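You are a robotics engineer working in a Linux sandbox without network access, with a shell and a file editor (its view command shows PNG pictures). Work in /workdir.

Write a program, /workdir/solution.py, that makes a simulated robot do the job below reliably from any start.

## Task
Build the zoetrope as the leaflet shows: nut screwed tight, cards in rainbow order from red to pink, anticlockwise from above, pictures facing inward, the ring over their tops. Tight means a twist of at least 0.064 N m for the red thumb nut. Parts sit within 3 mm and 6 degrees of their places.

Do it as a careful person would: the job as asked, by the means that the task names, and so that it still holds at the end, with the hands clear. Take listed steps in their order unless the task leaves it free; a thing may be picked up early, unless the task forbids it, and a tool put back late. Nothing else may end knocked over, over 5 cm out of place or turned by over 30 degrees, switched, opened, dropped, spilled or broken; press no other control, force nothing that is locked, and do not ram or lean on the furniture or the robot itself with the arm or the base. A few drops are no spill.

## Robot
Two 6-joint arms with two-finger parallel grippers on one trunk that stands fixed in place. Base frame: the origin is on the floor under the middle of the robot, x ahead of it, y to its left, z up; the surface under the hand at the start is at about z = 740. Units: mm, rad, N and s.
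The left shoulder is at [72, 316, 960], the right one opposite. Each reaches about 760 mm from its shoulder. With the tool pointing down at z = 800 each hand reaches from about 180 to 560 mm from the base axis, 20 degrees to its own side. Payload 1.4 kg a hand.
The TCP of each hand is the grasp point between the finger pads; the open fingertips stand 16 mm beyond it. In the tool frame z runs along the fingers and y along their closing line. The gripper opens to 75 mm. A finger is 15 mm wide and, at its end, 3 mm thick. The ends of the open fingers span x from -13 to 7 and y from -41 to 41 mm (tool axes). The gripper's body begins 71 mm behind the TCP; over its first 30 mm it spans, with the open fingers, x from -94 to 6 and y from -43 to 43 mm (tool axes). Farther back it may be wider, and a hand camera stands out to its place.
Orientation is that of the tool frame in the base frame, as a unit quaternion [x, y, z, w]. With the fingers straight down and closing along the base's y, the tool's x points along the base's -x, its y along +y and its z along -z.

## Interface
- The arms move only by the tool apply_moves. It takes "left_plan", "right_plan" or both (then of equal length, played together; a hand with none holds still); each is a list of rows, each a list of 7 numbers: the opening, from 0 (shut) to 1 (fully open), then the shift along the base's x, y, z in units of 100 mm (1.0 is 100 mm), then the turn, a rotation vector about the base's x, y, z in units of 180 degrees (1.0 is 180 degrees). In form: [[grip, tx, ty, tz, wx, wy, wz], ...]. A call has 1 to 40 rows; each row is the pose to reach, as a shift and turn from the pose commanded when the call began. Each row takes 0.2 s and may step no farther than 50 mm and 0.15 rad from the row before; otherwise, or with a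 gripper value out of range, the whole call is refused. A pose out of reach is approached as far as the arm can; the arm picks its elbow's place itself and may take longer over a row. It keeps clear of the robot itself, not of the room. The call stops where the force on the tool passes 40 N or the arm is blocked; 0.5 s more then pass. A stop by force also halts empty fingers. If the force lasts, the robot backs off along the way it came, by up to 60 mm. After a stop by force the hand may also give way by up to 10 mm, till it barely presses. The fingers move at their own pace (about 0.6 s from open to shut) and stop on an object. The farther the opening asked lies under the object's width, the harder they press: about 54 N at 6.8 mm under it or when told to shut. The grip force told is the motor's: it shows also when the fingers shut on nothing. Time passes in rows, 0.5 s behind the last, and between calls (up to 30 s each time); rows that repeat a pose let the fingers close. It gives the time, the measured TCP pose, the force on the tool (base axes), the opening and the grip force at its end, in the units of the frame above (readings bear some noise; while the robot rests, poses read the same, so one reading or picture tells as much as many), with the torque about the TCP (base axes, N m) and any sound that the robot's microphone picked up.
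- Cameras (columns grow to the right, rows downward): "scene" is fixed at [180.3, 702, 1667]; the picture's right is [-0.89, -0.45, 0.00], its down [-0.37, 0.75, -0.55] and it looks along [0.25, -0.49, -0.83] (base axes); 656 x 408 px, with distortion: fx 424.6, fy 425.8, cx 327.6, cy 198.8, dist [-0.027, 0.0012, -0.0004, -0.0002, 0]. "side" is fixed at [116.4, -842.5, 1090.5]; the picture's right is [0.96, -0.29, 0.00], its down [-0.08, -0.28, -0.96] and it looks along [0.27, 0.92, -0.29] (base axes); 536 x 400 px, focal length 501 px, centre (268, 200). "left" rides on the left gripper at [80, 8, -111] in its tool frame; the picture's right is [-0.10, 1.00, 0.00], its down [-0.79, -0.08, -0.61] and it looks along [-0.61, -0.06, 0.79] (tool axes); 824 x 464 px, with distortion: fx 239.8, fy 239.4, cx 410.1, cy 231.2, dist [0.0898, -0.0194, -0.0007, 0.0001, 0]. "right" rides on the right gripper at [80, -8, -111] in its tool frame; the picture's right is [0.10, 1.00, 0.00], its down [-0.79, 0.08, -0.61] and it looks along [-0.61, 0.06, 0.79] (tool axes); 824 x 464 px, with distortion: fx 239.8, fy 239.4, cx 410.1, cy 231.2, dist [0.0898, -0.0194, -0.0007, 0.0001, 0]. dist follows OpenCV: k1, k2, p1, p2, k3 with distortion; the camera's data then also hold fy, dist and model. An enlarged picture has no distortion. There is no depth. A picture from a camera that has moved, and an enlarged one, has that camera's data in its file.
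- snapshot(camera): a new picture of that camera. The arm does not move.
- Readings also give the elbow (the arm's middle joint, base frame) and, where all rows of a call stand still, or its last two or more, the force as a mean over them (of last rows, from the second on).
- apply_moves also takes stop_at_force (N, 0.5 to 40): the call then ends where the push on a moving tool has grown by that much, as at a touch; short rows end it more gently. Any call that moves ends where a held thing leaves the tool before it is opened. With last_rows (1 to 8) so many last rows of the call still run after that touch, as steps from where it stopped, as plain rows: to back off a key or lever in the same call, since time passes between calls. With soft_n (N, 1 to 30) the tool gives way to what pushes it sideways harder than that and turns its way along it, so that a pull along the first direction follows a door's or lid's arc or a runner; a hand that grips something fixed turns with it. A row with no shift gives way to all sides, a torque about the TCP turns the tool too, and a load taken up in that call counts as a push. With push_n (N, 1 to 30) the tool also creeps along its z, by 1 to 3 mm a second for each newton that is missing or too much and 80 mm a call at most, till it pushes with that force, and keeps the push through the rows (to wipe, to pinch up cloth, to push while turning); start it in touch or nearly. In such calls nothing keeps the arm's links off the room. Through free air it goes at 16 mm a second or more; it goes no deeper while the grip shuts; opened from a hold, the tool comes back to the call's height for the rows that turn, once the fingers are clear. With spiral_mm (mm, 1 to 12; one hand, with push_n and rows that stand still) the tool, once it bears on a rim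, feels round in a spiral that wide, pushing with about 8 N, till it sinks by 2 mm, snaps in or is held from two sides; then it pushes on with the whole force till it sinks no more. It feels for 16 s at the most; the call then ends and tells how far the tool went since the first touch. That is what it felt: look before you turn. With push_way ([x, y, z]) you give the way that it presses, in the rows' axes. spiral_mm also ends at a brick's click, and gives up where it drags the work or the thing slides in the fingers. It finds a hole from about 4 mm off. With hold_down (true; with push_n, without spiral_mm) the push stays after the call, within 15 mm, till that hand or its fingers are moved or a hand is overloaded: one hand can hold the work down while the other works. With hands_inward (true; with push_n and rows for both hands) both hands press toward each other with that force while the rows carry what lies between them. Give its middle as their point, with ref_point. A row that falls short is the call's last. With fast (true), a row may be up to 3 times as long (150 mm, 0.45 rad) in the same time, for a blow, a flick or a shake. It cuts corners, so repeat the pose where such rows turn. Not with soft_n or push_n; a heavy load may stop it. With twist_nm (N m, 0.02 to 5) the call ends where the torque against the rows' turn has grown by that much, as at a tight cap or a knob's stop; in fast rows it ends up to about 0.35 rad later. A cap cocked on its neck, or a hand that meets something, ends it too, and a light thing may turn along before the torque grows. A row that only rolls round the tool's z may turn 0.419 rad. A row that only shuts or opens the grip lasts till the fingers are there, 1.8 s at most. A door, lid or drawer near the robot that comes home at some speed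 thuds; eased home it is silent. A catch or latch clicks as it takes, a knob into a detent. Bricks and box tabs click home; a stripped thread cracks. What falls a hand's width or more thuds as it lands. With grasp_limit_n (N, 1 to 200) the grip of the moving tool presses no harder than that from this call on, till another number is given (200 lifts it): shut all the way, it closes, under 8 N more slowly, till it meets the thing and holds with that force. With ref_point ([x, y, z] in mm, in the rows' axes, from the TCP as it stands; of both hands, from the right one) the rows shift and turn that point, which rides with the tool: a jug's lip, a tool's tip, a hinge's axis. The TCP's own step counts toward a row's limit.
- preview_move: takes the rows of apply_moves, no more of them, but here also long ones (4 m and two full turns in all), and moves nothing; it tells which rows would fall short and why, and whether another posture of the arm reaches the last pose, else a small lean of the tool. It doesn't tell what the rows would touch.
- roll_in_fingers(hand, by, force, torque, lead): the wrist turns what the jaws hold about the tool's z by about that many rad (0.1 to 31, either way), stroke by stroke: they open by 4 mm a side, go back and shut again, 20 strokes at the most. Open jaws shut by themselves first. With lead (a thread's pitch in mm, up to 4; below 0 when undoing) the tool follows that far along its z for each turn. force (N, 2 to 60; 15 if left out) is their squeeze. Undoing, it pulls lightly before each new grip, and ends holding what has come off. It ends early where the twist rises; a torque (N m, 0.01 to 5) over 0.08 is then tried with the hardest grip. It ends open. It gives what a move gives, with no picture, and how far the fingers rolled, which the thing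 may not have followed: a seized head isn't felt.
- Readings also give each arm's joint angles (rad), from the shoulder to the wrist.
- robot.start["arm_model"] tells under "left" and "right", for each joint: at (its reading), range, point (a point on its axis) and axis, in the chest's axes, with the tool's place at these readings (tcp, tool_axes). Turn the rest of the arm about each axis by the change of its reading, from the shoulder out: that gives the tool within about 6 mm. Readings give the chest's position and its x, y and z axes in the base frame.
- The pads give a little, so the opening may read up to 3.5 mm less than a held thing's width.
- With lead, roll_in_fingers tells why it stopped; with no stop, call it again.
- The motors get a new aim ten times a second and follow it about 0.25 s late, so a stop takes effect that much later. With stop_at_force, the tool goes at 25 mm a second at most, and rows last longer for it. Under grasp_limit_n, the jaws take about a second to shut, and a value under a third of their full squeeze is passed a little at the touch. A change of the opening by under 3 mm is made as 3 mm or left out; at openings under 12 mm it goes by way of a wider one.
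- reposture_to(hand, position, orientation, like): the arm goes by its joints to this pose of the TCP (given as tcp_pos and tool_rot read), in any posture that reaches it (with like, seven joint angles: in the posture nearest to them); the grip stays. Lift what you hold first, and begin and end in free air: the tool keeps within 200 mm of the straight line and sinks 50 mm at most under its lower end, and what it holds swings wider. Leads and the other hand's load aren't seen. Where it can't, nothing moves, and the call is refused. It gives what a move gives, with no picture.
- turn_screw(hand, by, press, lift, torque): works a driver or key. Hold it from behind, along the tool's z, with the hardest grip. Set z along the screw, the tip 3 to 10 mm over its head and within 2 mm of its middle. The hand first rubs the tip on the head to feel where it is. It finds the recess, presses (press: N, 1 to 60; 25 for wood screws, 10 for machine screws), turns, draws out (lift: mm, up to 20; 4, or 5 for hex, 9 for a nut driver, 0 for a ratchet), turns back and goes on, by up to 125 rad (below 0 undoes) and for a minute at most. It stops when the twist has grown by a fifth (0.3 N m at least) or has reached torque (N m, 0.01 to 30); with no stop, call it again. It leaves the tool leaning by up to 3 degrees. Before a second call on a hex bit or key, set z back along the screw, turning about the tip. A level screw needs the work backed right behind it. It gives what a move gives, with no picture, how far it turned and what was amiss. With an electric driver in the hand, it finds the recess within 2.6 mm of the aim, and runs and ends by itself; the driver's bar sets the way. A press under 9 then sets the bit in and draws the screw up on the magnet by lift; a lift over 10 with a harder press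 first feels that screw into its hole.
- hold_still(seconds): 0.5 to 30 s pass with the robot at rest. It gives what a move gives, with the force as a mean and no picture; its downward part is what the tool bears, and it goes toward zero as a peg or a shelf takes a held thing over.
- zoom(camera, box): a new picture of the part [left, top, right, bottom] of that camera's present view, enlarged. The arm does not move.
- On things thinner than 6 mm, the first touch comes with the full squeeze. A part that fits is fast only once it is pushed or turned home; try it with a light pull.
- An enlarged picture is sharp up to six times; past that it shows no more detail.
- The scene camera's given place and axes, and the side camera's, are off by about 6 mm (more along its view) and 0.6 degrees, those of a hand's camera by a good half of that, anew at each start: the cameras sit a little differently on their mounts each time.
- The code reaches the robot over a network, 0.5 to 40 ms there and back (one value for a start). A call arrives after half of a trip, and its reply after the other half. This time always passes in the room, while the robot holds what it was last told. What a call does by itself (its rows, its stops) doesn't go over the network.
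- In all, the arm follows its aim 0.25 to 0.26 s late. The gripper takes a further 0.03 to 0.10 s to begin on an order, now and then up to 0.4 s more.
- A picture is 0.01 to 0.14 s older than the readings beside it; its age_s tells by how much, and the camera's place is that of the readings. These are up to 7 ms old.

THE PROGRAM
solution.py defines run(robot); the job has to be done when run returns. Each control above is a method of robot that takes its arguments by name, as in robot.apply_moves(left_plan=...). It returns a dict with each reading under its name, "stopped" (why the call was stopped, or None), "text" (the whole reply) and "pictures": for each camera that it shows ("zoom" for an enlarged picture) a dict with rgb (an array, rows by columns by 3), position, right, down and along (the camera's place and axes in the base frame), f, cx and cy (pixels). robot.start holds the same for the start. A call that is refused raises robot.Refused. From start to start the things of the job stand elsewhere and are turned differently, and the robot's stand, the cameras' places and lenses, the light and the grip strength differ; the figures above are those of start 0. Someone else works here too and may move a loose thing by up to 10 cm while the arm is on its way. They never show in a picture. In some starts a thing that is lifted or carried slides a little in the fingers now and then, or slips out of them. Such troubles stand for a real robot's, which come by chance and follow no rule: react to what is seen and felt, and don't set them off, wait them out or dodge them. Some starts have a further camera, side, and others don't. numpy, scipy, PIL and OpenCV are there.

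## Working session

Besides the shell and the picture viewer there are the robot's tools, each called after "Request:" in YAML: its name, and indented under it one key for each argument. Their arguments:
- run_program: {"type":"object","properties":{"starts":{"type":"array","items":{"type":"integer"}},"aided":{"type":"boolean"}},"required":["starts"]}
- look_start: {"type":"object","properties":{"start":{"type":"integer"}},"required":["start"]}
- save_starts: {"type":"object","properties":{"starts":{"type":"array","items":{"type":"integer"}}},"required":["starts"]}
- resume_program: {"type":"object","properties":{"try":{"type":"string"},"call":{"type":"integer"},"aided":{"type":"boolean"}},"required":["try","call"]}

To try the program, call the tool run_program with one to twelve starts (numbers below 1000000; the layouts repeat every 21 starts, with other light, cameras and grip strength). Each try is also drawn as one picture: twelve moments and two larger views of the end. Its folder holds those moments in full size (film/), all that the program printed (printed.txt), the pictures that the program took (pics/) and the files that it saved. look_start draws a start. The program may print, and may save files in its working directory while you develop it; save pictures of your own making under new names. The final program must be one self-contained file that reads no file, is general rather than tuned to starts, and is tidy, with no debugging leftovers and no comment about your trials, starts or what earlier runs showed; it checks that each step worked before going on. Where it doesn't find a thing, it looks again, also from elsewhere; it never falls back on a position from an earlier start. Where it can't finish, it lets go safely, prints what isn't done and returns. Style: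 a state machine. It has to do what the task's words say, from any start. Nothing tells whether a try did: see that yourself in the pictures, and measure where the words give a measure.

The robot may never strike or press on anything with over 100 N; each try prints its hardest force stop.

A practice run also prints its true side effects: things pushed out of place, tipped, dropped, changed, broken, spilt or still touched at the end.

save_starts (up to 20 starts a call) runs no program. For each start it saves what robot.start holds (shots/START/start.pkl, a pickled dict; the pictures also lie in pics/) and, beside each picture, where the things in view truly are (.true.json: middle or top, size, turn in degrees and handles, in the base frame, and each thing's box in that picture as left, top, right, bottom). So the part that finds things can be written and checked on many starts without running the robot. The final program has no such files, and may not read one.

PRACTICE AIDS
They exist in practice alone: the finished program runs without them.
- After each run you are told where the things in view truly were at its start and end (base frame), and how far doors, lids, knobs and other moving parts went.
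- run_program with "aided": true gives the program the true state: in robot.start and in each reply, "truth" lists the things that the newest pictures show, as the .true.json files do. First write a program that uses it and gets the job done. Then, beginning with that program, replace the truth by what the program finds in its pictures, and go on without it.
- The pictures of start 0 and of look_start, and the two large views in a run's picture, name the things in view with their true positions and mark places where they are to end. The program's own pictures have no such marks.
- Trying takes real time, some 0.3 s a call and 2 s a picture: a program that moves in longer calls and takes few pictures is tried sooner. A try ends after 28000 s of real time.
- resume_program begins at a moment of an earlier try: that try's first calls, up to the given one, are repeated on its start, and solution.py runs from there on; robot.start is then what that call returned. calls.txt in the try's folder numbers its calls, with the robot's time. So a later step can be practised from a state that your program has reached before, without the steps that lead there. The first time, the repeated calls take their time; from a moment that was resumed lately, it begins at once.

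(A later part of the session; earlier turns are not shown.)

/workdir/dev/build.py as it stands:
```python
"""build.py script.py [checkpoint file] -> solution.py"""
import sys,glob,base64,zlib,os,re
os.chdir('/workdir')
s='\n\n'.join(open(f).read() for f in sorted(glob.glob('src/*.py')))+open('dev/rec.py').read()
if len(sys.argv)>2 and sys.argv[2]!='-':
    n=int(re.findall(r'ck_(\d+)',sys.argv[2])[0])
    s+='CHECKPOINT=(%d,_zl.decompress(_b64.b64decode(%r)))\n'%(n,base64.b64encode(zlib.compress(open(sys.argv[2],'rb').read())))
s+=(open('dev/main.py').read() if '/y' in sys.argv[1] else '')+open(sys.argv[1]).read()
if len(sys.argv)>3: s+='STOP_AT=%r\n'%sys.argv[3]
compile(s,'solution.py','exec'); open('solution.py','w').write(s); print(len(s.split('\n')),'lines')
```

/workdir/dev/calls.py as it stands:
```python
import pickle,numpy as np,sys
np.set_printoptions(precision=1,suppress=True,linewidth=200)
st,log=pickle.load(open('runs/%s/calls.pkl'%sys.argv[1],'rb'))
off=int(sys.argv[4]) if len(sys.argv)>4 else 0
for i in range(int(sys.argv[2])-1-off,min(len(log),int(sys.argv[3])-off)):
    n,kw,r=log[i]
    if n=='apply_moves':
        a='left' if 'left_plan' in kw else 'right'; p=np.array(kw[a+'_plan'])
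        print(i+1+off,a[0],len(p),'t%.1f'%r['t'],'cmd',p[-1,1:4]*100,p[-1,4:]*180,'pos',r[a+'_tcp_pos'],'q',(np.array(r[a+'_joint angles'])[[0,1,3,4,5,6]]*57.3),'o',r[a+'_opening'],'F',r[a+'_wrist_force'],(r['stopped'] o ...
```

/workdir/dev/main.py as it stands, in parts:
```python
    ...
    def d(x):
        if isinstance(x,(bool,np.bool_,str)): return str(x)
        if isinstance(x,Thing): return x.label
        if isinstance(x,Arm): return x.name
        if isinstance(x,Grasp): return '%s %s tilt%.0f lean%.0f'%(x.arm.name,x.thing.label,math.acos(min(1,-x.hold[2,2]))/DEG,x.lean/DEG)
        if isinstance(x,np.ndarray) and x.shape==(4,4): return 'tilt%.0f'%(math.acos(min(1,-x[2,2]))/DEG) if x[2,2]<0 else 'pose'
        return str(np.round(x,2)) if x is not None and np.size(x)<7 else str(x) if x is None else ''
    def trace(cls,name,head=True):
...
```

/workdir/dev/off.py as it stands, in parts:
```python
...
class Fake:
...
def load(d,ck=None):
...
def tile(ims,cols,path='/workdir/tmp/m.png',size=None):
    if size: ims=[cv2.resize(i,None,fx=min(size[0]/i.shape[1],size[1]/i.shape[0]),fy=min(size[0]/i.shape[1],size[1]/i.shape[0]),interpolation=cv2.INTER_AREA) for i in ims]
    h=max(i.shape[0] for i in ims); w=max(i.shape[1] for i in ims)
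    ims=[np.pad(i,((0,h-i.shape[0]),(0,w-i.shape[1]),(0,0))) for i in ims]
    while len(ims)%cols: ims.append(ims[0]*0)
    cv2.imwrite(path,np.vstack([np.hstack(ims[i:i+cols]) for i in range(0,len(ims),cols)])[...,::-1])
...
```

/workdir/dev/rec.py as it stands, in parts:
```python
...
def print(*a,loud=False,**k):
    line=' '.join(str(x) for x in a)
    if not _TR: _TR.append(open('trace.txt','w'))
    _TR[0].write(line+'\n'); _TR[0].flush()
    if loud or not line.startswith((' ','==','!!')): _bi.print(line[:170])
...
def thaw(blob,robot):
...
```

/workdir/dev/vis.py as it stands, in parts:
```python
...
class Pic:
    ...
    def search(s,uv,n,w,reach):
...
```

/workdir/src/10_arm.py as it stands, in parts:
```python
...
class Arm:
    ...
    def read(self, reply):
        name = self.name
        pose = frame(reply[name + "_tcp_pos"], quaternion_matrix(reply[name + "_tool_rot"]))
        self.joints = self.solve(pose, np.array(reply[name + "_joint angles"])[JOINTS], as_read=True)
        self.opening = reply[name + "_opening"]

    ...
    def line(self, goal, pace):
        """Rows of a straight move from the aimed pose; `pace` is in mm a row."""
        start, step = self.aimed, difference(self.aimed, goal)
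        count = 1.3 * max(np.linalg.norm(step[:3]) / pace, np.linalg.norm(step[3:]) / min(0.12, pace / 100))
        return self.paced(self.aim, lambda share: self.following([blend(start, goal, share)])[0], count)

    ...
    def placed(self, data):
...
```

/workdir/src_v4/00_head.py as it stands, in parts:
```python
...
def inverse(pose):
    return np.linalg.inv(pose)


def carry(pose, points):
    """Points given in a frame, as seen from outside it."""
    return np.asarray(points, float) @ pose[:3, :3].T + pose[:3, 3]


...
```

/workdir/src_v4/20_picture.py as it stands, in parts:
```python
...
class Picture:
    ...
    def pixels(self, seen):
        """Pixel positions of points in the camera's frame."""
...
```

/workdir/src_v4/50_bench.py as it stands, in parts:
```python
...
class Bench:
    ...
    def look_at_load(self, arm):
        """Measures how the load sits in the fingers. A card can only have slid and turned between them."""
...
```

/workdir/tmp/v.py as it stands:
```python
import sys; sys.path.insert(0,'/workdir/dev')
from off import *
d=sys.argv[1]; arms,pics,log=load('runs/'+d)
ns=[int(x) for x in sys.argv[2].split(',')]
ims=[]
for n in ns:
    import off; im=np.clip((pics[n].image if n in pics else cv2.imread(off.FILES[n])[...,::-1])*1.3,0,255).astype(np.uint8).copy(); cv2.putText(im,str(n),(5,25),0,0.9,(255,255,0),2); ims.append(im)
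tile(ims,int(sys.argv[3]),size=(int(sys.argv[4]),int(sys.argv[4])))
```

```bash
cd /workdir; timeout 300 python3 -u dev/fake.py 11,17,7 | cut -c1-300; python3 dev/build.py dev/main.py -
```

```text
11 OK 58s cpu, 291 calls 771s: Lsta>468,154 Lcolt20 DRAG turntable 30 t55 Lturt52>570,25 Lturt30 Lcolt20 DRAG nut 75 t60 Rnutt38>480,-5 Lnut HAUL pur/32 -126,30 y-21 Lblu Lteat24 Lgre/3 Lyelt12 Lpurt12 Lpin Lredt12 SPIN 45 Lorat12 PUSH t30 rest 30 Rrin>495,-95 Lrin
17 OK 41s cpu, 268 calls 701s: Lstat10>420,124 Rcolt30 Rturt30 Lcolt38>630,160 Lcolt30 Lnut HAUL pur/20 -97,-47 y0 Lblu Lteat24/3 Lgre Lyel Lpur Lpin Lred SPIN 30 Lorat24 PUSH t30 rest 0 Rrin>435,-155 Lrin
7 OK 27s cpu, 280 calls 722s: Lstat10>414,70 Lcol Lnutt20>525,115 Lturt38>630,175 Lturt30 Rcolt38>615,-95 Rcolt30 Lnut HAUL ora/8 -22,-35 y0 Lblu Lteat24/3 Lgre SPIN -135 Lyelt12 Lpurt12 Lpin Lred Lora/3 PUSH t20 rest 20 Rrin
2710 lines
```

Request:
run_program:
  starts: [53,59,44,29]

```text
start 53: the program ran to its end; ended at 841 s after 579 calls; force stops 0; side effects: zo pink on the floor; picture: runs/042_start53/film.png
truly, at the start (base frame, mm): spindle stand middle [472.0, 174.0, 797.0], turned -88.0 degrees; brass collar middle [530.0, 41.0, 746.0], turned 34.0 degrees; brass collar middle [585.0, 222.0, 746.0], turned -10.0 degrees; slotted turntable middle [709.0, 27.0, 760.0], turned -10.0 degrees; red picture card middle [460.0, 295.0, 788.0], turned 92.0 degrees; orange picture card middle [699.0, 243.0, 788.0], turned 111.0 degrees; yellow picture card middle [454.0, 427.0, 788.0], turned 92.0 degrees; green picture card middle [651.0, 366.0, 788.0], turned 111.0 degrees; teal picture card middle [722.0, 181.0, 788.0], turned 111.0 degrees; blue picture card middle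 [451.0, 493.0, 788.0], turned 92.0 degrees; purple picture card middle [675.0, 305.0, 788.0], turned 111.0 degrees; pink picture card middle [457.0, 361.0, 788.0], turned 92.0 degrees; black rim ring middle [510.0, -320.0, 748.0], turned -170.0 degrees; red thumb nut middle [743.0, -104.0, 747.0], turned 170.0 degrees; card rack middle [457.0, 394.0, 749.0], turned -88.0 degrees
truly, at the end (base frame, mm): spindle stand middle [457.0, 152.0, 797.0], turned -102.0 degrees; brass collar middle [457.0, 152.0, 786.0], turned 33.0 degrees; brass collar middle [457.0, 151.0, 838.0], turned 35.0 degrees; slotted turntable middle [457.0, 152.0, 812.0], turned 11.0 degrees; red picture card middle [459.0, 294.0, 788.0], turned 92.0 degrees; orange picture card middle [561.0, 262.0, 787.0], turned 90.0 degrees; yellow picture card middle [495.0, 208.0, 838.0], turned 146.0 degrees; green picture card middle [444.0, 218.0, 838.0], turned -169.0 degrees; teal picture card middle [401.0, 189.0, 838.0], turned -124.0 degrees; blue picture card middle [390.0, 139.0, 838.0], turned -79.0 degrees; purple picture card middle [420.0, 96.0, 838.0], turned -34.0 degrees; pink picture card middle [346.0, 570.0, 1.0], turned -105.0 degrees; black rim ring middle [510.0, -320.0, 748.0], turned -170.0 degrees; red thumb nut middle [457.0, 152.0, 852.0], turned -17.0 degrees; card rack middle [456.0, 393.0, 749.0], turned -88.0 degrees; card rack middle [563.0, 295.0, 749.0], turned -90.0 degrees
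insert_card: the pink card does not sit well in the fingers
insert_card: the left arm cannot reach its next pose
insert_card: the left arm cannot reach its next pose
insert_card: the left arm cannot reach its next pose
insert_card: the left arm cannot reach its next pose
insert_card: the left arm cannot reach its next pose
insert_card: the left arm cannot reach its next pose
insert_card: the left arm cannot reach its next pose
Not done: the step 'take_card' and those after it.

start 59: the program ran to its end; ended at 1015 s after 834 calls; force stops 0; side effects: none; picture: runs/042_start59/film.png
truly, at the start (base frame, mm): spindle stand middle [518.0, 119.0, 797.0], turned -153.0 degrees; brass collar middle [447.0, -5.0, 746.0], turned 65.0 degrees; brass collar middle [649.0, 140.0, 746.0], turned 12.0 degrees; slotted turntable middle [614.0, -61.0, 760.0], turned -90.0 degrees; red picture card middle [451.0, 383.0, 788.0], turned 97.0 degrees; orange picture card middle [665.0, 433.0, 788.0], turned 116.0 degrees; yellow picture card middle [436.0, 514.0, 788.0], turned 97.0 degrees; green picture card middle [608.0, 552.0, 788.0], turned 116.0 degrees; teal picture card middle [693.0, 373.0, 788.0], turned 116.0 degrees; blue picture card middle [428.0, 580.0, 788.0], turned 97.0 degrees; purple picture card middle [636.0, 492.0, 788.0], turned 116.0 degrees; pink picture card middle [443.0, 449.0, 788.0], turned 97.0 degrees; black rim ring middle [536.0, -299.0, 748.0], turned 36.0 degrees; red thumb nut middle [385.0, 22.0, 747.0], turned -151.0 degrees; card rack middle [441.0, 482.0, 749.0], turned -83.0 degrees
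truly, at the end (base frame, mm): spindle stand middle [406.0, 108.0, 797.0], turned -177.0 degrees; brass collar middle [406.0, 108.0, 786.0], turned 67.0 degrees; brass collar middle [406.0, 108.0, 838.0], turned 99.0 degrees; slotted turntable middle [406.0, 108.0, 812.0], turned 20.0 degrees; red picture card middle [345.0, 137.0, 838.0], turned -115.0 degrees; orange picture card middle [342.0, 85.0, 838.0], turned -70.0 degrees; yellow picture card middle [378.0, 47.0, 838.0], turned -25.0 degrees; green picture card middle [430.0, 45.0, 838.0], turned 20.0 degrees; teal picture card middle [468.0, 80.0, 838.0], turned 65.0 degrees; blue picture card middle [470.0, 132.0, 838.0], turned 110.0 degrees; purple picture card middle [435.0, 170.0, 838.0], turned 155.0 degrees; pink picture card middle [383.0, 172.0, 838.0], turned -160.0 degrees; black rim ring middle [407.0, 109.0, 877.0], turned 7.0 degrees; red thumb nut middle [406.0, 108.0, 852.0], turned -57.0 degrees; card rack middle [438.0, 481.0, 749.0], turned -83.0 degrees; easel head bar middle [555.0, -745.0, 747.0], turned 0.0 degrees
fit_ring: the right arm cannot reach along its way
The zoetrope is built.

start 44: the program ran to its end; ended at 860 s after 684 calls; force stops 1, the hardest at 40 N; side effects: none; picture: runs/042_start44/film.png
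truly, at the start (base frame, mm): spindle stand middle [543.0, 139.0, 797.0], turned -139.0 degrees; brass collar middle [462.0, 300.0, 746.0], turned 103.0 degrees; brass collar middle [326.0, 187.0, 746.0], turned 147.0 degrees; slotted turntable middle [517.0, -122.0, 760.0], turned -99.0 degrees; red picture card middle [316.0, 268.0, 788.0], turned 96.0 degrees; orange picture card middle [585.0, 361.0, 788.0], turned 94.0 degrees; yellow picture card middle [302.0, 400.0, 788.0], turned 96.0 degrees; green picture card middle [576.0, 493.0, 788.0], turned 94.0 degrees; teal picture card middle [590.0, 296.0, 788.0], turned 94.0 degrees; blue picture card middle [294.0, 465.0, 788.0], turned 96.0 degrees; purple picture card middle [581.0, 427.0, 788.0], turned 94.0 degrees; pink picture card middle [309.0, 334.0, 788.0], turned 96.0 degrees; black rim ring middle [397.0, -369.0, 748.0], turned 84.0 degrees; red thumb nut middle [384.0, 130.0, 747.0], turned 161.0 degrees; card rack middle [307.0, 367.0, 749.0], turned -84.0 degrees; card rack middle [585.0, 394.0, 749.0], turned -86.0 degrees
truly, at the end (base frame, mm): spindle stand middle [380.0, 32.0, 797.0], turned -168.0 degrees; brass collar middle [380.0, 32.0, 838.0], turned 111.0 degrees; brass collar middle [380.0, 32.0, 786.0], turned 122.0 degrees; slotted turntable middle [380.0, 32.0, 812.0], turned -39.0 degrees; red picture card middle [423.0, 85.0, 838.0], turned 141.0 degrees; orange picture card middle [373.0, 100.0, 838.0], turned -174.0 degrees; yellow picture card middle [327.0, 75.0, 838.0], turned -129.0 degrees; green picture card middle [312.0, 25.0, 838.0], turned -84.0 degrees; teal picture card middle [338.0, -20.0, 838.0], turned -39.0 degrees; blue picture card middle [387.0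, -34.0, 838.0], turned 6.0 degrees; purple picture card middle [433.0, -11.0, 838.0], turned 51.0 degrees; pink picture card middle [447.0, 40.0, 838.0], turned 96.0 degrees; black rim ring middle [380.0, 34.0, 877.0], turned 123.0 degrees; red thumb nut middle [380.0, 32.0, 852.0], turned 141.0 degrees; card rack middle [307.0, 367.0, 749.0], turned -83.0 degrees; rinsing cup middle [525.0, -710.0, 765.0], turned -90.0 degrees
mount_collar: the collar is not where it was
take_card: the left arm was stopped: stopped in row 2 (left hand): the force on the tool passed its limit at 40 N (the readings are from after the stop); the commanded po
The zoetrope is built.

start 29: the program ran to its end; ended at 924 s after 760 calls; force stops 0; side effects: none; picture: runs/042_start29/film.png
truly, at the start (base frame, mm): spindle stand middle [489.0, 120.0, 797.0], turned 77.0 degrees; brass collar middle [656.0, 23.0, 746.0], turned -11.0 degrees; brass collar middle [359.0, -103.0, 746.0], turned -33.0 degrees; slotted turntable middle [477.0, -68.0, 760.0], turned -93.0 degrees; red picture card middle [386.0, 248.0, 788.0], turned 95.0 degrees; orange picture card middle [586.0, 324.0, 788.0], turned 114.0 degrees; yellow picture card middle [376.0, 379.0, 788.0], turned 95.0 degrees; green picture card middle [533.0, 445.0, 788.0], turned 114.0 degrees; teal picture card middle [612.0, 264.0, 788.0], turned 114.0 degrees; blue picture card middle [370.0, 445.0, 788.0], turned 95.0 degrees; purple picture card middle [559.0, 385.0, 788.0], turned 114.0 degrees; pink picture card middle [381.0, 313.0, 788.0], turned 95.0 degrees; black rim ring middle [468.0, -329.0, 748.0], turned 59.0 degrees; red thumb nut middle [452.0, 236.0, 747.0], turned 98.0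 degrees; card rack middle [380.0, 346.0, 749.0], turned -85.0 degrees; card rack middle [574.0, 355.0, 749.0], turned -66.0 degrees
truly, at the end (base frame, mm): spindle stand middle [367.0, 58.0, 797.0], turned 50.0 degrees; brass collar middle [367.0, 58.0, 838.0], turned -22.0 degrees; brass collar middle [367.0, 58.0, 786.0], turned 29.0 degrees; slotted turntable middle [367.0, 58.0, 812.0], turned -49.0 degrees; red picture card middle [411.0, 7.0, 838.0], turned 41.0 degrees; orange picture card middle [435.0, 53.0, 838.0], turned 86.0 degrees; yellow picture card middle [418.0, 103.0, 838.0], turned 131.0 degrees; green picture card middle [372.0, 126.0, 838.0], turned 176.0 degrees; teal picture card middle [323.0, 110.0, 838.0], turned -139.0 degrees; blue picture card middle [299.0, 64.0, 838.0], turned -94.0 degrees; purple picture card middle [316.0, 14.0, 838.0], turned -49.0 degrees; pink picture card middle [361.0, -9.0, 838.0], turned -4.0 degrees; black rim ring middle [368.0, 58.0, 877.0], turned 73.0 degrees; red thumb nut middle [367.0, 58.0, 852.0], turned 115.0 degrees; card rack middle [379.0, 346.0, 749.0], turned -85.0 degrees; card rack middle [566.0, 352.0, 749.0], turned -67.0 degrees
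The zoetrope is built.
```

```bash
cd /workdir; grep -n "pick(left pink" runs/042_start53/trace.txt; awk '/pick\(left pink/{f=1} f' runs/042_start53/trace.txt | cut -c1-150 | head -70
```

```text
364: [527 t=764] pick(left pink card tilt12 lean0)
 [527 t=764] pick(left pink card tilt12 lean0)
   [530] fit look rack step [-3.07 -0.6  -0.27] [ 0.02 -0.03 -0.08] share 1.00 at [461.31 390.39 739.73]
   [531] fit standing_card pink step [-0.01  0.52  6.02] [-1.39 -0.37  0.24] share 0.78
== checkpoint 538 t=782 next: insert_card (cpu 1)
   [540] fit look_at_load pink step [ 1.09  0.53 -1.32] [ 0.05 -1.45 -0.04] share 0.97
   [541] fit look turntable step [1.32 0.29 2.42] [ 0.08 -0.05 -0.  ] share 1.00 at [458.1  149.16 794.42]
   [541] fit slots share 1.00 at [458.74 149.53 793.62] yaw -37.1
 [542 t=791] aim_card(pink card, 0)
   [544] fit look_at_load pink step [-7.19  0.95  9.8 ] [ 0.15 -2.46 -0.07] share 0.85
   [545] fit look turntable step [-0.52  0.42  2.21] [-0.11  0.07 -0.  ] share 1.00 at [458.45 150.11 794.21]
   [545] fit slots share 1.00 at [458.69 150.41 793.78] yaw -37.1
  [545] card_corners -> [-25.78  -0.59  13.74  19.45  -0.63  22.08] lag [0.35 0.55 0.33]
   [547] fit look_at_load pink step [-0.12  1.16  5.05] [-0.65 -7.2  -0.14] share 0.73
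   [548] fit look turntable step [-0.66  0.14  1.04] [-0.03  0.24 -0.  ] share 0.96 at [457.95 150.73 793.04]
   [548] fit slots share 0.97 at [458.6  150.96 792.43] yaw -35.2
  [548] card_corners -> [-15.08  -0.1   12.17  29.24  -1.27  24.44] lag [-0.57  0.59  2.92]
   [550] fit look_at_load pink step [1.57 1.01 0.98] [-0.63 -7.35 -0.11] share 0.74
   [551] fit look turntable step [-1.23 -0.98  1.1 ] [ 0.01  0.11 -0.  ] share 0.62 at [456.55 151.31 793.1 ]
   [551] fit slots share 0.95 at [457.47 151.25 792.11] yaw -33.9
  [551] card_corners -> [-14.03  -0.7    9.63  30.4   -1.87  21.48] lag [-4.1  -0.05  8.76]
   [553] fit look_at_load pink step [-2.03  1.26 -4.72] [ 0.57  3.26 -0.11] share 0.15
!! TROUBLE at call 553
insert_card: the pink card does not sit well in the fingers
== checkpoint 555 t=800 next: take_card (cpu 0)
== checkpoint 555 t=800 next: insert_card (cpu 0)
!! TROUBLE at call 555
insert_card: the left arm cannot reach its next pose
 [556 t=800] find_again(turntable)
   [561] fit look turntable step [ 3.35 -2.5   3.37] [-0.26  0.1   0.  ] share 1.00 at [458.49 147.61 795.37]
   [561] fit slots share 1.00 at [458.89 147.69 794.98] yaw -34.3
 [561 t=813] find_again(ring)
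   [564] fit look ring step [2.67 0.84 0.24] [-0.29  0.22 -0.  ] share 1.00 at [ 514.11 -323.35  740.24]
== checkpoint 564 t=817 next: take_card (cpu 0)
== checkpoint 564 t=817 next: insert_card (cpu 0)
!! TROUBLE at call 564
insert_card: the left arm cannot reach its next pose
== checkpoint 565 t=818 next: take_card (cpu 0)
== checkpoint 565 t=818 next: insert_card (cpu 0)
!! TROUBLE at call 565
insert_card: the left arm cannot reach its next pose
== checkpoint 566 t=819 next: take_card (cpu 0)
== checkpoint 566 t=819 next: insert_card (cpu 0)
!! TROUBLE at call 566
insert_card: the left arm cannot reach its next pose
== checkpoint 567 t=820 next: take_card (cpu 0)
== checkpoint 567 t=820 next: insert_card (cpu 0)
!! TROUBLE at call 567
insert_card: the left arm cannot reach its next pose
== checkpoint 568 t=820 next: take_card (cpu 0)
== checkpoint 568 t=820 next: insert_card (cpu 0)
!! TROUBLE at call 568
insert_card: the left arm cannot reach its next pose
== checkpoint 569 t=821 next: take_card (cpu 0)
== checkpoint 569 t=821 next: insert_card (cpu 0)
!! TROUBLE at call 569
insert_card: the left arm cannot reach its next pose
Not done: the step 'take_card' and those after it.
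 [570 t=822] put(left, [435. 580. 740.])
   [575] fit look_at_load pink step [-0.07  0.99  0.15] [-0.14 -5.55 -0.09] share 1.00
   [call 579 apply_moves] heard: thud, thud
```

```bash
cd /workdir; python3 tmp/v.py 042_start53 531,540,544,547,550,553,575 3 640; python3 dev/calls.py 042_start53 527 579 | cut -c1-200
```

```text
528 l 27 t771.0 cmd [ 47.4 250.4  14.3] [ 10.2 -13.  128.6] pos [459.1, 350.1, 930.6] q [ -8.4  30.8  75.3  74.3 102.   85.8] o 17.0 F [-1.9, -0.7, -1.2] 
529 l 6 t772.7 cmd [ -1.    0.2 -69. ] [-0.  0. -0.] pos [458.3, 351.2, 862.6] q [ -8.6  33.2  87.2  59.9 102.   86. ] o 29.0 F [-1.0, -0.8, 0.6] 
532 l 2 t773.8 cmd [-1.4 -4.5  4.8] [ 0.4 -0.1 -0.2] pos [456.6, 345.7, 864.7] q [ -7.6  32.5  87.9  60.1 102.5  87. ] o 21.1 F [1.0, -0.4, -2.4] 
533 l 6 t775.5 cmd [ -0.6   8.6 -33.3] [-0.1  0.1 -0.1] pos [456.1, 355.1, 833.8] q [ -8.9  34.8  91.6  53.7 102.5  85.3] o 21.1 F [0.4, -0.5, 1.2] 
534 l 1 t776.2 cmd [-0.1 -0.8 -2.3] [-0.2  0.1  0.2] pos [456.0, 354.6, 831.2] q [ -8.9  35.4  91.2  53.8 102.3  85.3] o 21.1 F [-2.3, -0.6, -0.4] 
535 l 1 t777.0 cmd [1.8 0.3 0.3] [-0.1 -0.2  0. ] pos [457.7, 354.8, 831.2] q [ -8.9  35.7  90.7  54.  102.3  85.3] o 21.1 F [-3.3, -0.1, -0.8] 
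536 l 1 t778.5 cmd [0. 0. 0.] [0. 0. 0.] pos [458.8, 354.1, 831.5] q [ -8.8  35.5  91.1  53.5 102.2  85.4] o 2.4 F [4.3, 0.3, 1.6] 
537 l 1 t779.2 cmd [0. 0. 0.] [0. 0. 0.] pos [458.7, 354.0, 831.4] q [ -8.8  35.5  91.1  53.5 102.1  85.3] o 2.4 F [2.7, 0.9, 0.0] 
538 l 9 t781.5 cmd [-0.5  0.8 25.1] [0.2 0.2 0.2] pos [456.5, 354.6, 856.0] q [ -8.8  33.5  88.3  58.7 102.5  85.8] o 2.4 F [-2.6, -0.8, -0.8] 
539 l 32 t788.8 cmd [  -1.9 -295.    57.6] [  4.6  -5.  -84.8] pos [455.8, 59.1, 913.0] q [ 32.3  39.3  66.2  61.1 102.3  40.7] o 2.4 F [3.0, -1.7, 0.8] 
542 l 6 t790.6 cmd [-3.6 24.6 -6. ] [-0.4  0.8 -0.3] pos [451.9, 84.6, 905.8] q [ 29.6  35.3  74.3  56.6 101.3  37.8] o 2.4 F [0.2, 0.4, -0.2] 
543 l 2 t791.5 cmd [ 0.1 -0.9 -7.3] [-0.2  0.5  0.1] pos [452.5, 83.8, 900.9] q [ 29.4  36.1  74.2  56.4 100.7  37.8] o 2.4 F [-5.8, 3.6, -1.9] 
546 l 3 t792.8 cmd [  8.2   1.7 -10.7] [-0.4  2.4  0.1] pos [459.8, 85.5, 892.8] q [28.2 39.7 69.9 58.9 99.1 37.2] o 2.4 F [-0.1, 0.3, 2.8] 
549 l 3 t794.7 cmd [ 4.  -0.7 -9.5] [0.1 7.6 1.9] pos [460.3, 84.2, 889.1] q [26.9 48.6 55.5 71.5 95.4 38.1] o 2.9 F [1.8, -2.5, 14.8] 
552 l 3 t796.5 cmd [ 1.9  0.9 -6.8] [-1.1  6.8  1.7] pos [452.5, 83.2, 882.3] q [25.2 58.4 40.5 84.5 89.6 38.8] o 2.9 F [-8.5, 1.9, 8.7] 
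554 l 1 t797.7 cmd [0. 0. 0.] [0. 0. 0.] pos [452.5, 83.1, 882.0] q [25.2 58.4 40.5 84.5 89.6 38.8] o 2.6 F [-5.4, 0.6, 9.1] 
555 l 7 t799.7 cmd [-14.1  -1.5  33.5] [  1.6 -16.9  -3.3] pos [451.9, 84.3, 905.7] q [ 29.4  36.3  72.8  58.2 100.8  38.2] o 2.6 F [3.9, -1.7, -0.6] 
556 l 1 t800.4 cmd [0. 0. 0.] [0. 0. 0.] pos [451.9, 84.3, 905.7] q [ 29.4  36.3  72.8  58.2 100.8  38.2] o 2.6 F [3.5, -3.2, 0.3] 
557 l 26 t806.1 cmd [-181.7  424.5   84.7] [-8.3 16.8 37. ] pos [269.6, 509.5, 989.1] q [-44.8  16.4  84.   81.1  91.    2.1] o 2.6 F [1.5, 1.4, 0.9] 
558 r 23 t811.3 cmd [ 97.5 565.4 -22.7] [  1.1 -14.4  93.1] pos [366.6, 54.1, 958.4] q [49.  47.7 41.3 78.5 89.5 -1.3] o 42.2 F [-6.1, -6.7, -3.6] 
559 r 2 t813.2 cmd [0. 0. 0.] [0. 0. 0.] pos [365.8, 54.2, 957.2] q [49.1 47.6 41.7 78.3 89.5 -1.3] o 74.9 F [-0.2, 0.3, -0.5] 
562 r 16 t817.2 cmd [  51.2 -372.5   -5.8] [ -0.4   0.5 -51.7] pos [418.3, -315.5, 951.5] q [-2.4 17.7 89.7 60.6 90.  -1. ] o 74.9 F [3.4, -0.2, 0.4] 
565 l 1 t818.0 cmd [0. 0. 0.] [0. 0. 0.] pos [269.5, 509.4, 989.1] q [-44.8  16.3  84.   81.1  90.9   2.1] o 2.6 F [0.5, 1.3, 0.4] 
566 l 1 t818.8 cmd [0. 0. 0.] [0. 0. 0.] pos [269.5, 509.4, 989.1] q [-44.8  16.3  84.   81.1  90.9   2.1] o 2.6 F [1.1, 1.3, 0.4] 
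567 l 1 t819.5 cmd [0. 0. 0.] [0. 0. 0.] pos [269.5, 509.4, 989.1] q [-44.8  16.3  84.   81.1  90.9   2.1] o 2.6 F [0.9, 0.8, 0.7] 
568 l 1 t820.2 cmd [0. 0. 0.] [0. 0. 0.] pos [269.5, 509.3, 989.1] q [-44.8  16.3  84.   81.1  90.9   2.1] o 2.6 F [1.6, 0.7, 1.4] 
569 l 1 t820.9 cmd [0. 0. 0.] [0. 0. 0.] pos [269.5, 509.3, 989.1] q [-44.8  16.3  84.   81.1  90.9   2.1] o 2.6 F [1.3, 1.4, 0.5] 
570 l 1 t821.6 cmd [0. 0. 0.] [0. 0. 0.] pos [269.5, 509.3, 989.1] q [-44.8  16.3  84.   81.1  90.9   2.1] o 2.6 F [1.0, 1.1, 0.7] 
571 r 15 t825.4 cmd [-148.6 -192.9   28.5] [  4.7  11.6 -41.7] pos [271.6, -508.6, 979.8] q [-44.4  15.1  87.5  77.3  90.1  -1.2] o 74.9 F [-0.1, -0.8, 1.1] 
572 l 13 t828.8 cmd [163.9  70.8 -58.5] [-2.9 -6.1 51.4] pos [431.7, 578.8, 933.3] q [-43.1  51.2  42.2  83.5  85.1  55.5] o 2.6 F [-7.1, -6.0, -2.2] 
574 l 7 t830.9 cmd [  -1.     0.7 -104.2] [-5.4  7.2  0.1] pos [435.2, 579.0, 827.4] q [-42.6  65.4  40.3  79.7  85.7  55.8] o 2.6 F [-2.0, -2.2, 0.9] 
576 l 6 t833.1 cmd [ -1.8   0.6 -20.2] [-5.4 -1.   0.1] pos [433.2, 581.6, 819.6] q [-44.6  70.1  34.4  83.2  80.8  53.8] o 2.9 F [0.6, 4.5, 14.5] 
577 l 1 t834.0 cmd [0. 0. 0.] [0. 0. 0.] pos [431.3, 579.4, 811.6] q [-44.5  70.9  34.8  83.   81.1  53.8] o 16.8 F [-0.3, 0.4, 2.1] 
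578 l 8 t836.1 cmd [ 0.5  8.3 46.6] [ 2.1 -3.5  0.6] pos [431.2, 588.9, 855.0] q [-45.4  66.3  33.5  85.4  80.7  53.3] o 16.8 F [-4.2, -5.5, -1.6] 
579 l 20 t840.6 cmd [-161.6  -80.5  136.2] [  9.9  -0.3 -52. ] pos [269.3, 507.5, 991.7] q [-44.9  16.2  83.6  81.8  90.5   2.3] o 16.8 F [1.6, 2.1, 1.7] 
```

View /workdir/tmp/m.png

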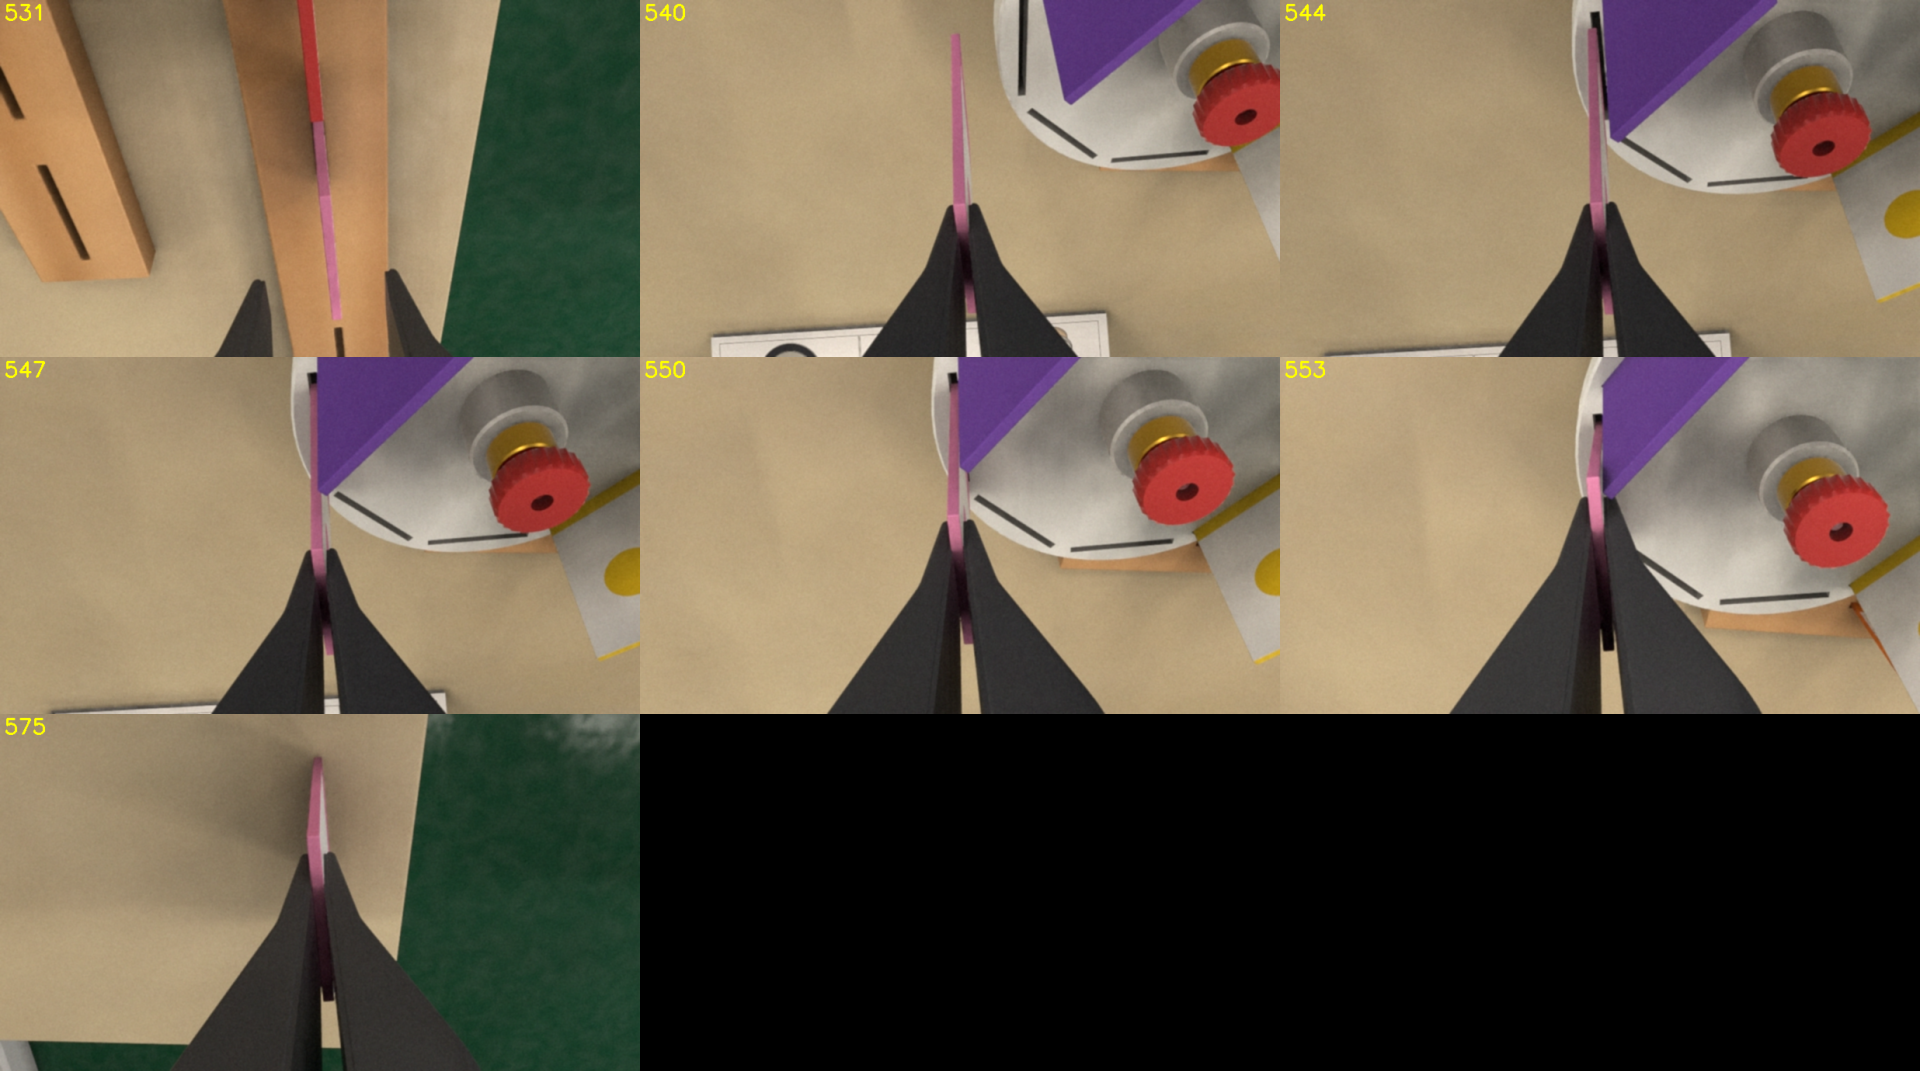

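```bash
cd /workdir; cat tmp/t8.py; cat dev/rec.py | head -70
```

```text
import sys,re; sys.path.insert(0,'/workdir/dev')
from off import *
f=lambda h,pivot:np.r_[carry(h,pivot),math.atan2(h[0,2],-h[2,2])/DEG,math.asin(h[1,2])/DEG,math.asin(h[1,0])/DEG]
for s in (0,3,4,7):
    run='040_start%d'%s; tr=open('runs/%s/trace.txt'%run).read()
    cks=[int(x) for x in re.findall(r'checkpoint (\d+) t=\d+ next: insert_card',tr)][:8]
    looks=[int(x) for x in re.findall(r'\[(\d+)\] fit look_at_load (?:red|orange|yellow|green|teal|blue|purple|pink)',tr)]
    job,pics,log=replay(run,cks[0]); st=pickle.load(open('runs/%s/calls.pkl'%run,'rb'))[0]
    for ck,nx in zip(cks,cks[1:]+[630]):
        j=thaw(open('runs/%s/ck_%04d.pkl'%(run,ck),'rb').read(),Fake(st))
        arm=[a for a in j.shop.arms if a.load][0]; card=arm.load; pivot=(card.kind.floor+6)*UP
        tilt=round(math.atan2(arm.hold[0,2],-arm.hold[2,2])/DEG/12)*12
        sg=np.sign(arm.hold[0,0]); arm.hold=inverse(pinch(65*UP,0 if sg<0 else math.pi,-tilt*DEG))
        out=[]
        for n in looks:
            if ck<n<nx-1:
                p=pics[n]; p.screens=[]; j.shop.close_up=lambda *a:p
                fc=fit_card; R=[]
                def spy(*a): R.append(fc(*a)); return R[-1]
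                import off; off.fit_card=spy
                try: j.shop.look_at_load(arm)
                except Trouble: pass
                off.fit_card=fc
                out.append(np.r_[f(arm.hold,pivot),R[0].share,n])
        out=np.array(out); print(s,card.colour,out[0,:6].round(1),'spread',np.ptp(out[:,:6],axis=0).round(1),'min share %.2f'%out[:,6].min())
        if s==0 and card.colour=='orange': print(out.round(1))
    del pics


# ---- development recorder
import pickle as _pk, base64 as _b64, zlib as _zl, io as _io
np.set_printoptions(precision=2, suppress=True, linewidth=170)
import builtins as _bi
_TR=[]
def print(*a,loud=False,**k):
    line=' '.join(str(x) for x in a)
    if not _TR: _TR.append(open('trace.txt','w'))
    _TR[0].write(line+'\n'); _TR[0].flush()
    if loud or not line.startswith((' ','==','!!')): _bi.print(line[:170])
class Recorder:
    def __init__(s,robot,n=0):
        s._r=robot; s.start=robot.start; s.Refused=robot.Refused; s.log=[]; s.n=n; s.truth=[]; s.t=0; s.note(robot.start)
    def note(s,r):
        if r.get('truth'): s.truth=r['truth']
    def __getattr__(s,name):
        if name.startswith('__'): raise AttributeError(name)
        f=getattr(s._r,name)
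        def call(**kw):
            r=f(**kw); s.n+=1; s.note(r)
            if r.get('stopped'):
                print('   [call %d] STOPPED'%s.n,r['stopped'])
                pass
            extra=[l for l in r.get('text','').split('\n') if name not in('zoom','snapshot') and not l.startswith(('left_','right_','t:','chest','stopped in row','stops so far','left joints allow','right joints allow'))]
            if extra: print('   [call %d %s]'%(s.n,name),' / '.join(extra)[:400])
            s.log.append((name,kw,{k:(v if k!='pictures' else {c:{a:b for a,b in p.items() if a!='rgb'} for c,p in v.items()}) for k,v in r.items()}))
            if 't' in r: s.t=r['t']
            return r
        return call
    def dump(s):
        _pk.dump(({k:v for k,v in s.start.items()},s.log),open('calls.pkl','wb'))
def _classes():
    return {k:v for k,v in globals().items() if isinstance(v,type)}
def freeze(obj):
    """plain-data copy of the program's objects"""
    memo={}; C={v:k for k,v in _classes().items()}
    def go(o):
        if isinstance(o,Recorder): return ('#robot',)
        if isinstance(o,Kind): return ('#kind',[k for k,v in KINDS.items() if v is o][0])
        if type(o) in C:
            if id(o) in memo: return ('#ref',id(o))
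            memo[id(o)]=1
            return ('#obj',id(o),C[type(o)],{k:go(v) for k,v in o.__dict__.items() if k not in('image','reply','blind','screens') and not callable(v)})
        if isinstance(o,(list,tuple,set)): return ('#seq',type(o).__name__,[go(v) for v in o])
        if isinstance(o,collections.Counter): return ('#val',o)
        if isinstance(o,dict): return ('#dict',[(go(k),go(v)) for k,v in o.items()])
        return ('#val',o)
    return _pk.dumps(go(obj))
def thaw(blob,robot):
    memo={}; C=_classes()
    def go(t):
        if t[0]=='#robot': return robot
        if t[0]=='#kind': return KINDS[t[1]]
        if t[0]=='#ref': return memo[t[1]]
        if t[0]=='#obj':
            o=memo[t[1]]=C[t[2]].__new__(C[t[2]])
            for k,v in t[3].items(): setattr(o,k,go(v))
            return o
        if t[0]=='#seq': return {'list':list,'tuple':tuple,'set':set}[t[1]](go(v) for v in t[2])
        if t[0]=='#dict': return {go(k):go(v) for k,v in t[1]}
        return t[1]
    return go(_pk.loads(blob))
def checkpoint(robot,obj,label):
    open('ck_%04d.pkl'%robot.n,'wb').write(freeze(obj)); print('== checkpoint %d t=%.0f %s'%(robot.n,robot.t,label))
CHECKPOINT=None
STRICT=False
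```

```bash
cd /workdir; cat > tmp/s1.py <<'E'
import re,glob,numpy as np
np.set_printoptions(precision=1,suppress=True,linewidth=200)
for what in('look_at_load','standing_card'):
    rows=[]
    for f in sorted(glob.glob('runs/04[1-9]*/trace.txt')):
        for m in re.finditer(r'\[(\d+)\] fit %s (red|orange|yellow|green|teal|blue|purple|pink) step \[(.*?)\] \[(.*?)\] share ([\d.]+)'%what,open(f).read()):
            v=np.array((m[3]+' '+m[4]).split(),float); rows.append((f[5:-10],int(m[1]),m[2],v,float(m[5])))
    V=np.array([r[3] for r in rows]); print(what,len(rows),'p50',np.percentile(abs(V),50,0),'p90',np.percentile(abs(V),90,0))
    for r in rows:
        if abs(r[3][0])>2.5 or abs(r[3][2])>2.5 or abs(r[3][4])>2.5 or r[4]<0.65: print('  ',*r)
E
python3 tmp/s1.py
```

```text
look_at_load 453 p50 [0.1 0.1 0.1 0.1 0.1 0. ] p90 [0.9 0.4 1.  0.3 0.4 0.2]
   041_start25 362 blue [-1.9  0.4  2.5  0.1 -0.6 -0. ] 0.94
   041_start25 461 green [ 0.9  0.1  3.7  0.6  3.7 -0. ] 1.0
   041_start25 464 green [-0.8  0.2 -3.5  0.3 -4.  -0. ] 1.0
   041_start25 467 green [ 0.9  0.2  3.6  0.5  3.6 -0. ] 0.97
   041_start25 470 green [-0.9  0.2 -3.5  0.2 -3.6 -0. ] 1.0
   041_start25 473 green [ 0.9  0.2  3.6  0.5  3.5 -0. ] 1.0
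   041_start25 476 green [-0.6  0.2 -3.8  0.3 -3.5 -0. ] 1.0
   041_start25 551 purple [-1.  -0.3 -2.7  0.1  0.2 -0.4] 1.0
   041_start32 455 teal [ 9.9 -0.8  8.5  0.2  3.9 -0.4] 0.94
   041_start32 458 teal [-6.7 -0.  -6.9  0.  -3.  -0.3] 0.87
   041_start32 585 pink [ 1.2 -0.1 -2.5 -0.1 -0.2  0. ] 0.95
   041_start32 688 orange [-2.2 -0.1 -2.7  0.1 -0.6 -0.2] 0.61
   041_start38 507 pink [-2.4  0.3  3.2 -0.2 -1.  -0. ] 1.0
   042_start29 379 teal [ 4.1  0.1  4.4  0.5  1.8 -0.1] 0.94
   042_start29 383 teal [-2.9  0.4 -3.1  0.1 -1.6 -0.4] 1.0
   042_start29 459 yellow [-2.5  0.8 -2.8  0.1  2.2  0.2] 0.9
   042_start29 462 yellow [ 2.2  0.4  2.8  0.2 -2.1  0.3] 0.94
   042_start29 565 red [ 0.1 -0.6 -3.7 -0.1 -0.4  0.1] 0.97
   042_start44 345 blue [-1.6 -0.1 -4.3  0.1 -0.6  0. ] 0.97
   042_start44 381 teal [-0.7 -0.1 -6.1  0.1 -0.8  0. ] 1.0
   042_start44 420 green [ 1.6 -0.  -4.9  0.4 -0.6  0. ] 1.0
   042_start53 389 teal [-2.  -0.3 -3.5  0.1  0.7 -0.4] 0.94
   042_start53 424 green [ 0.2 -0.2 -5.1 -0.   1.6 -0.3] 1.0
   042_start53 476 yellow [ 0.4 -0.4  0.3 -0.5 -0.3 -0.1] 0.64
   042_start53 501 purple [ 0.1  0.2 -4.1  0.2  0.3  0. ] 1.0
   042_start53 544 pink [-7.2  0.9  9.8  0.1 -2.5 -0.1] 0.85
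   042_start53 547 pink [-0.1  1.2  5.  -0.7 -7.2 -0.1] 0.73
   042_start53 550 pink [ 1.6  1.   1.  -0.6 -7.3 -0.1] 0.74
   042_start53 553 pink [-2.   1.3 -4.7  0.6  3.3 -0.1] 0.15
   042_start53 575 pink [-0.1  1.   0.1 -0.1 -5.5 -0.1] 1.0
standing_card 145 p50 [0.4 0.3 1.  1.7 0.1 0.2] p90 [1.7 0.6 1.8 4.  0.3 0.4]
   041_start25 624 red [-0.3 -0.3  0.3 -1.9 -0.   0.1] 0.63
   041_start32 615 red [ 2.6 -0.1 -0.7 -1.9  0.1 -0. ] 0.94
   041_start38 584 orange [-2.5  0.2 -1.5 -3.7 -0.2 -0.5] 1.0
   042_start29 438 yellow [-2.8  0.5 -1.5 -1.7 -0.1 -0.2] 1.0
   042_start53 493 purple [ 3.8 -0.3 -2.9  0.4  0.2  0.2] 1.0
   042_start53 531 pink [-0.   0.5  6.  -1.4 -0.4  0.2] 0.78
   042_start59 530 purple [-2.7  0.  -1.8 -3.6 -0.1 -0. ] 0.97
```

```bash
cd /workdir; cat > dev/lite.py <<'E'
"""light replay: pictures on demand"""
import sys,re; sys.path.insert(0,'/workdir/dev')
from off import *
import off
class Run:
    def __init__(s,name):
        s.name=name; s.d='/workdir/runs/'+name
        s.st,s.log=pickle.load(open(s.d+'/calls.pkl','rb')); s.trace=open(s.d+'/trace.txt').read()
        files=[f for f in sorted(glob.glob(s.d+'/pics/*.png'),key=lambda f:int(os.path.basename(f).split('_')[0])) if not os.path.basename(f).startswith('000_')]
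        ns=[i+1 for i,l in enumerate(s.log) if l[0] in('zoom','snapshot')]
        s.cks=sorted(int(f[-8:-4]) for f in glob.glob(s.d+'/ck_*.pkl'))
        first=int(re.search(r'\[(?:call )?(\d+)',s.trace)[1]); s.n0=0
        if s.cks and s.cks[-1]>len(s.log): s.n0=int(open(s.d+'/n0').read())
        s.files=dict(zip([n+s.n0 for n in ns],files[len(files)-len(ns):]))
    def job(s,n):
        ck=max(c for c in s.cks if c<n)
        return thaw(open(s.d+'/ck_%04d.pkl'%ck,'rb').read(),Fake(s.st))
    def pic(s,n,job):
        name,kw,rep=s.log[n-1-s.n0]; arm=[a for a in job.shop.arms if a.name==kw['camera']][0]
        arm.read(next(l[2] for l in s.log[n-1-s.n0::-1] if l[0]=='apply_moves' and kw['camera']+'_plan' in l[1]))
        data=dict(rep['pictures']['zoom' if name=='zoom' else kw['camera']]); data['rgb']=cv2.imread(s.files[n])[...,::-1]
        return arm.placed(data)
    def calls(s,pattern): return [int(x) for x in re.findall(r'\[(\d+)\] '+pattern,s.trace)]
COL='(?:red|orange|yellow|green|teal|blue|purple|pink)'
E
cat > tmp/h3.py <<'E'
import sys; sys.path.insert(0,'/workdir/dev')
from lite import *
ims=[]
for name,ns in (('042_start53',(540,544)),('041_start25',(458,461,464)),('041_start32',(451,455,458)),('042_start29',(379,383,459,462))):
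    R=Run(name); looks=R.calls('fit look_at_load '+COL); print(name,[n for n in looks if abs(n-ns[0])<15])
    job=R.job(ns[0]); arm=[a for a in job.shop.arms if a.load][0]; ck=max(c for c in R.cks if c<ns[0])
    for n in [n for n in looks if ck<n<=ns[-1]]:
        p=R.pic(n,job); job.shop.close_up=lambda *a:p
        cc=off.card_corners; S=[]
        def spy(*a): S.append((cc(*a),a[1])); return S[-1][0]
        off.card_corners=spy; job.shop.look_at_load(arm); off.card_corners=cc
        if n in ns:
            im=np.clip(p.image*1.2,0,255).astype(np.uint8).copy(); sg,pose=S[0]
            ex=p.pixels(carry(inverse(p.pose)@pose,sg.points))
            for u in ex: cv2.line(im,(int(u[0])-30,int(u[1])),(int(u[0])-12,int(u[1])),(0,255,0),1)
            for u in sg.targets: cv2.line(im,(int(u[0])+12,int(u[1])),(int(u[0])+30,int(u[1])),(255,0,0),1)
            x=int(ex[:,0].mean()); im=im[:,x-70:x+70].copy(); cv2.putText(im,str(n),(2,20),0,0.6,(255,255,0),2); ims.append(cv2.resize(im,None,fx=2,fy=2))
            print(n,len(S),sg.points.tolist(),sg.targets.round(1).tolist())
tile(ims,6)
E
python3 tmp/h3.py
```

```text
042_start53 [540, 544, 547, 550, 553]
540 1 [[-23.0, 0.0, 0.0], [-23.0, 0.0, 85.0], [23.0, 0.0, 85.0]] [[405.5, 43.3], [410.4, 261.9], [429.7, 413.3]]
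544 1 [[-23.0, 0.0, 0.0], [-23.0, 0.0, 85.0], [23.0, 0.0, 85.0]] [[401.5, 35.7], [406.4, 260.1], [428.9, 436.9]]
041_start25 [457, 461, 464, 467, 470]
461 1 [[-23.0, 0.0, 0.0], [-23.0, 0.0, 85.0]] [[401.7, 39.9], [413.0, 353.8]]
464 1 [[-23.0, 0.0, 0.0], [-23.0, 0.0, 85.0], [23.0, 0.0, 85.0]] [[400.6, 44.7], [405.9, 319.6], [424.0, 413.4]]
041_start32 [439, 443, 446, 449, 452, 455, 458]
455 1 [[23.0, 0.0, 0.0], [23.0, 0.0, 85.0]] [[397.7, 39.4], [404.2, 325.8]]
458 1 [[23.0, 0.0, 0.0], [23.0, 0.0, 85.0]] [[398.2, 39.3], [404.7, 308.8]]
042_start29 [379, 383, 386, 389, 392]
379 1 [[23.0, 0.0, 0.0], [23.0, 0.0, 85.0], [-23.0, 0.0, 85.0]] [[394.5, 42.6], [410.1, 324.4], [429.1, 432.3]]
383 1 [[23.0, 0.0, 0.0], [23.0, 0.0, 85.0], [-23.0, 0.0, 85.0]] [[397.0, 37.0], [410.6, 314.2], [426.9, 411.7]]Traceback (most recent call last):
  File "/workdir/tmp/h3.py", line 11, in <module>
    off.card_corners=spy; job.shop.look_at_load(arm); off.card_corners=cc
                          ~~~~~~~~~~~~~~~~~~~~~^^^^^
  File "/workdir/src/50_bench.py", line 202, in look_at_load
    raise Trouble(f"the {thing.label} does not sit well in the fingers")
off.Trouble: the teal card does not sit well in the fingers
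```

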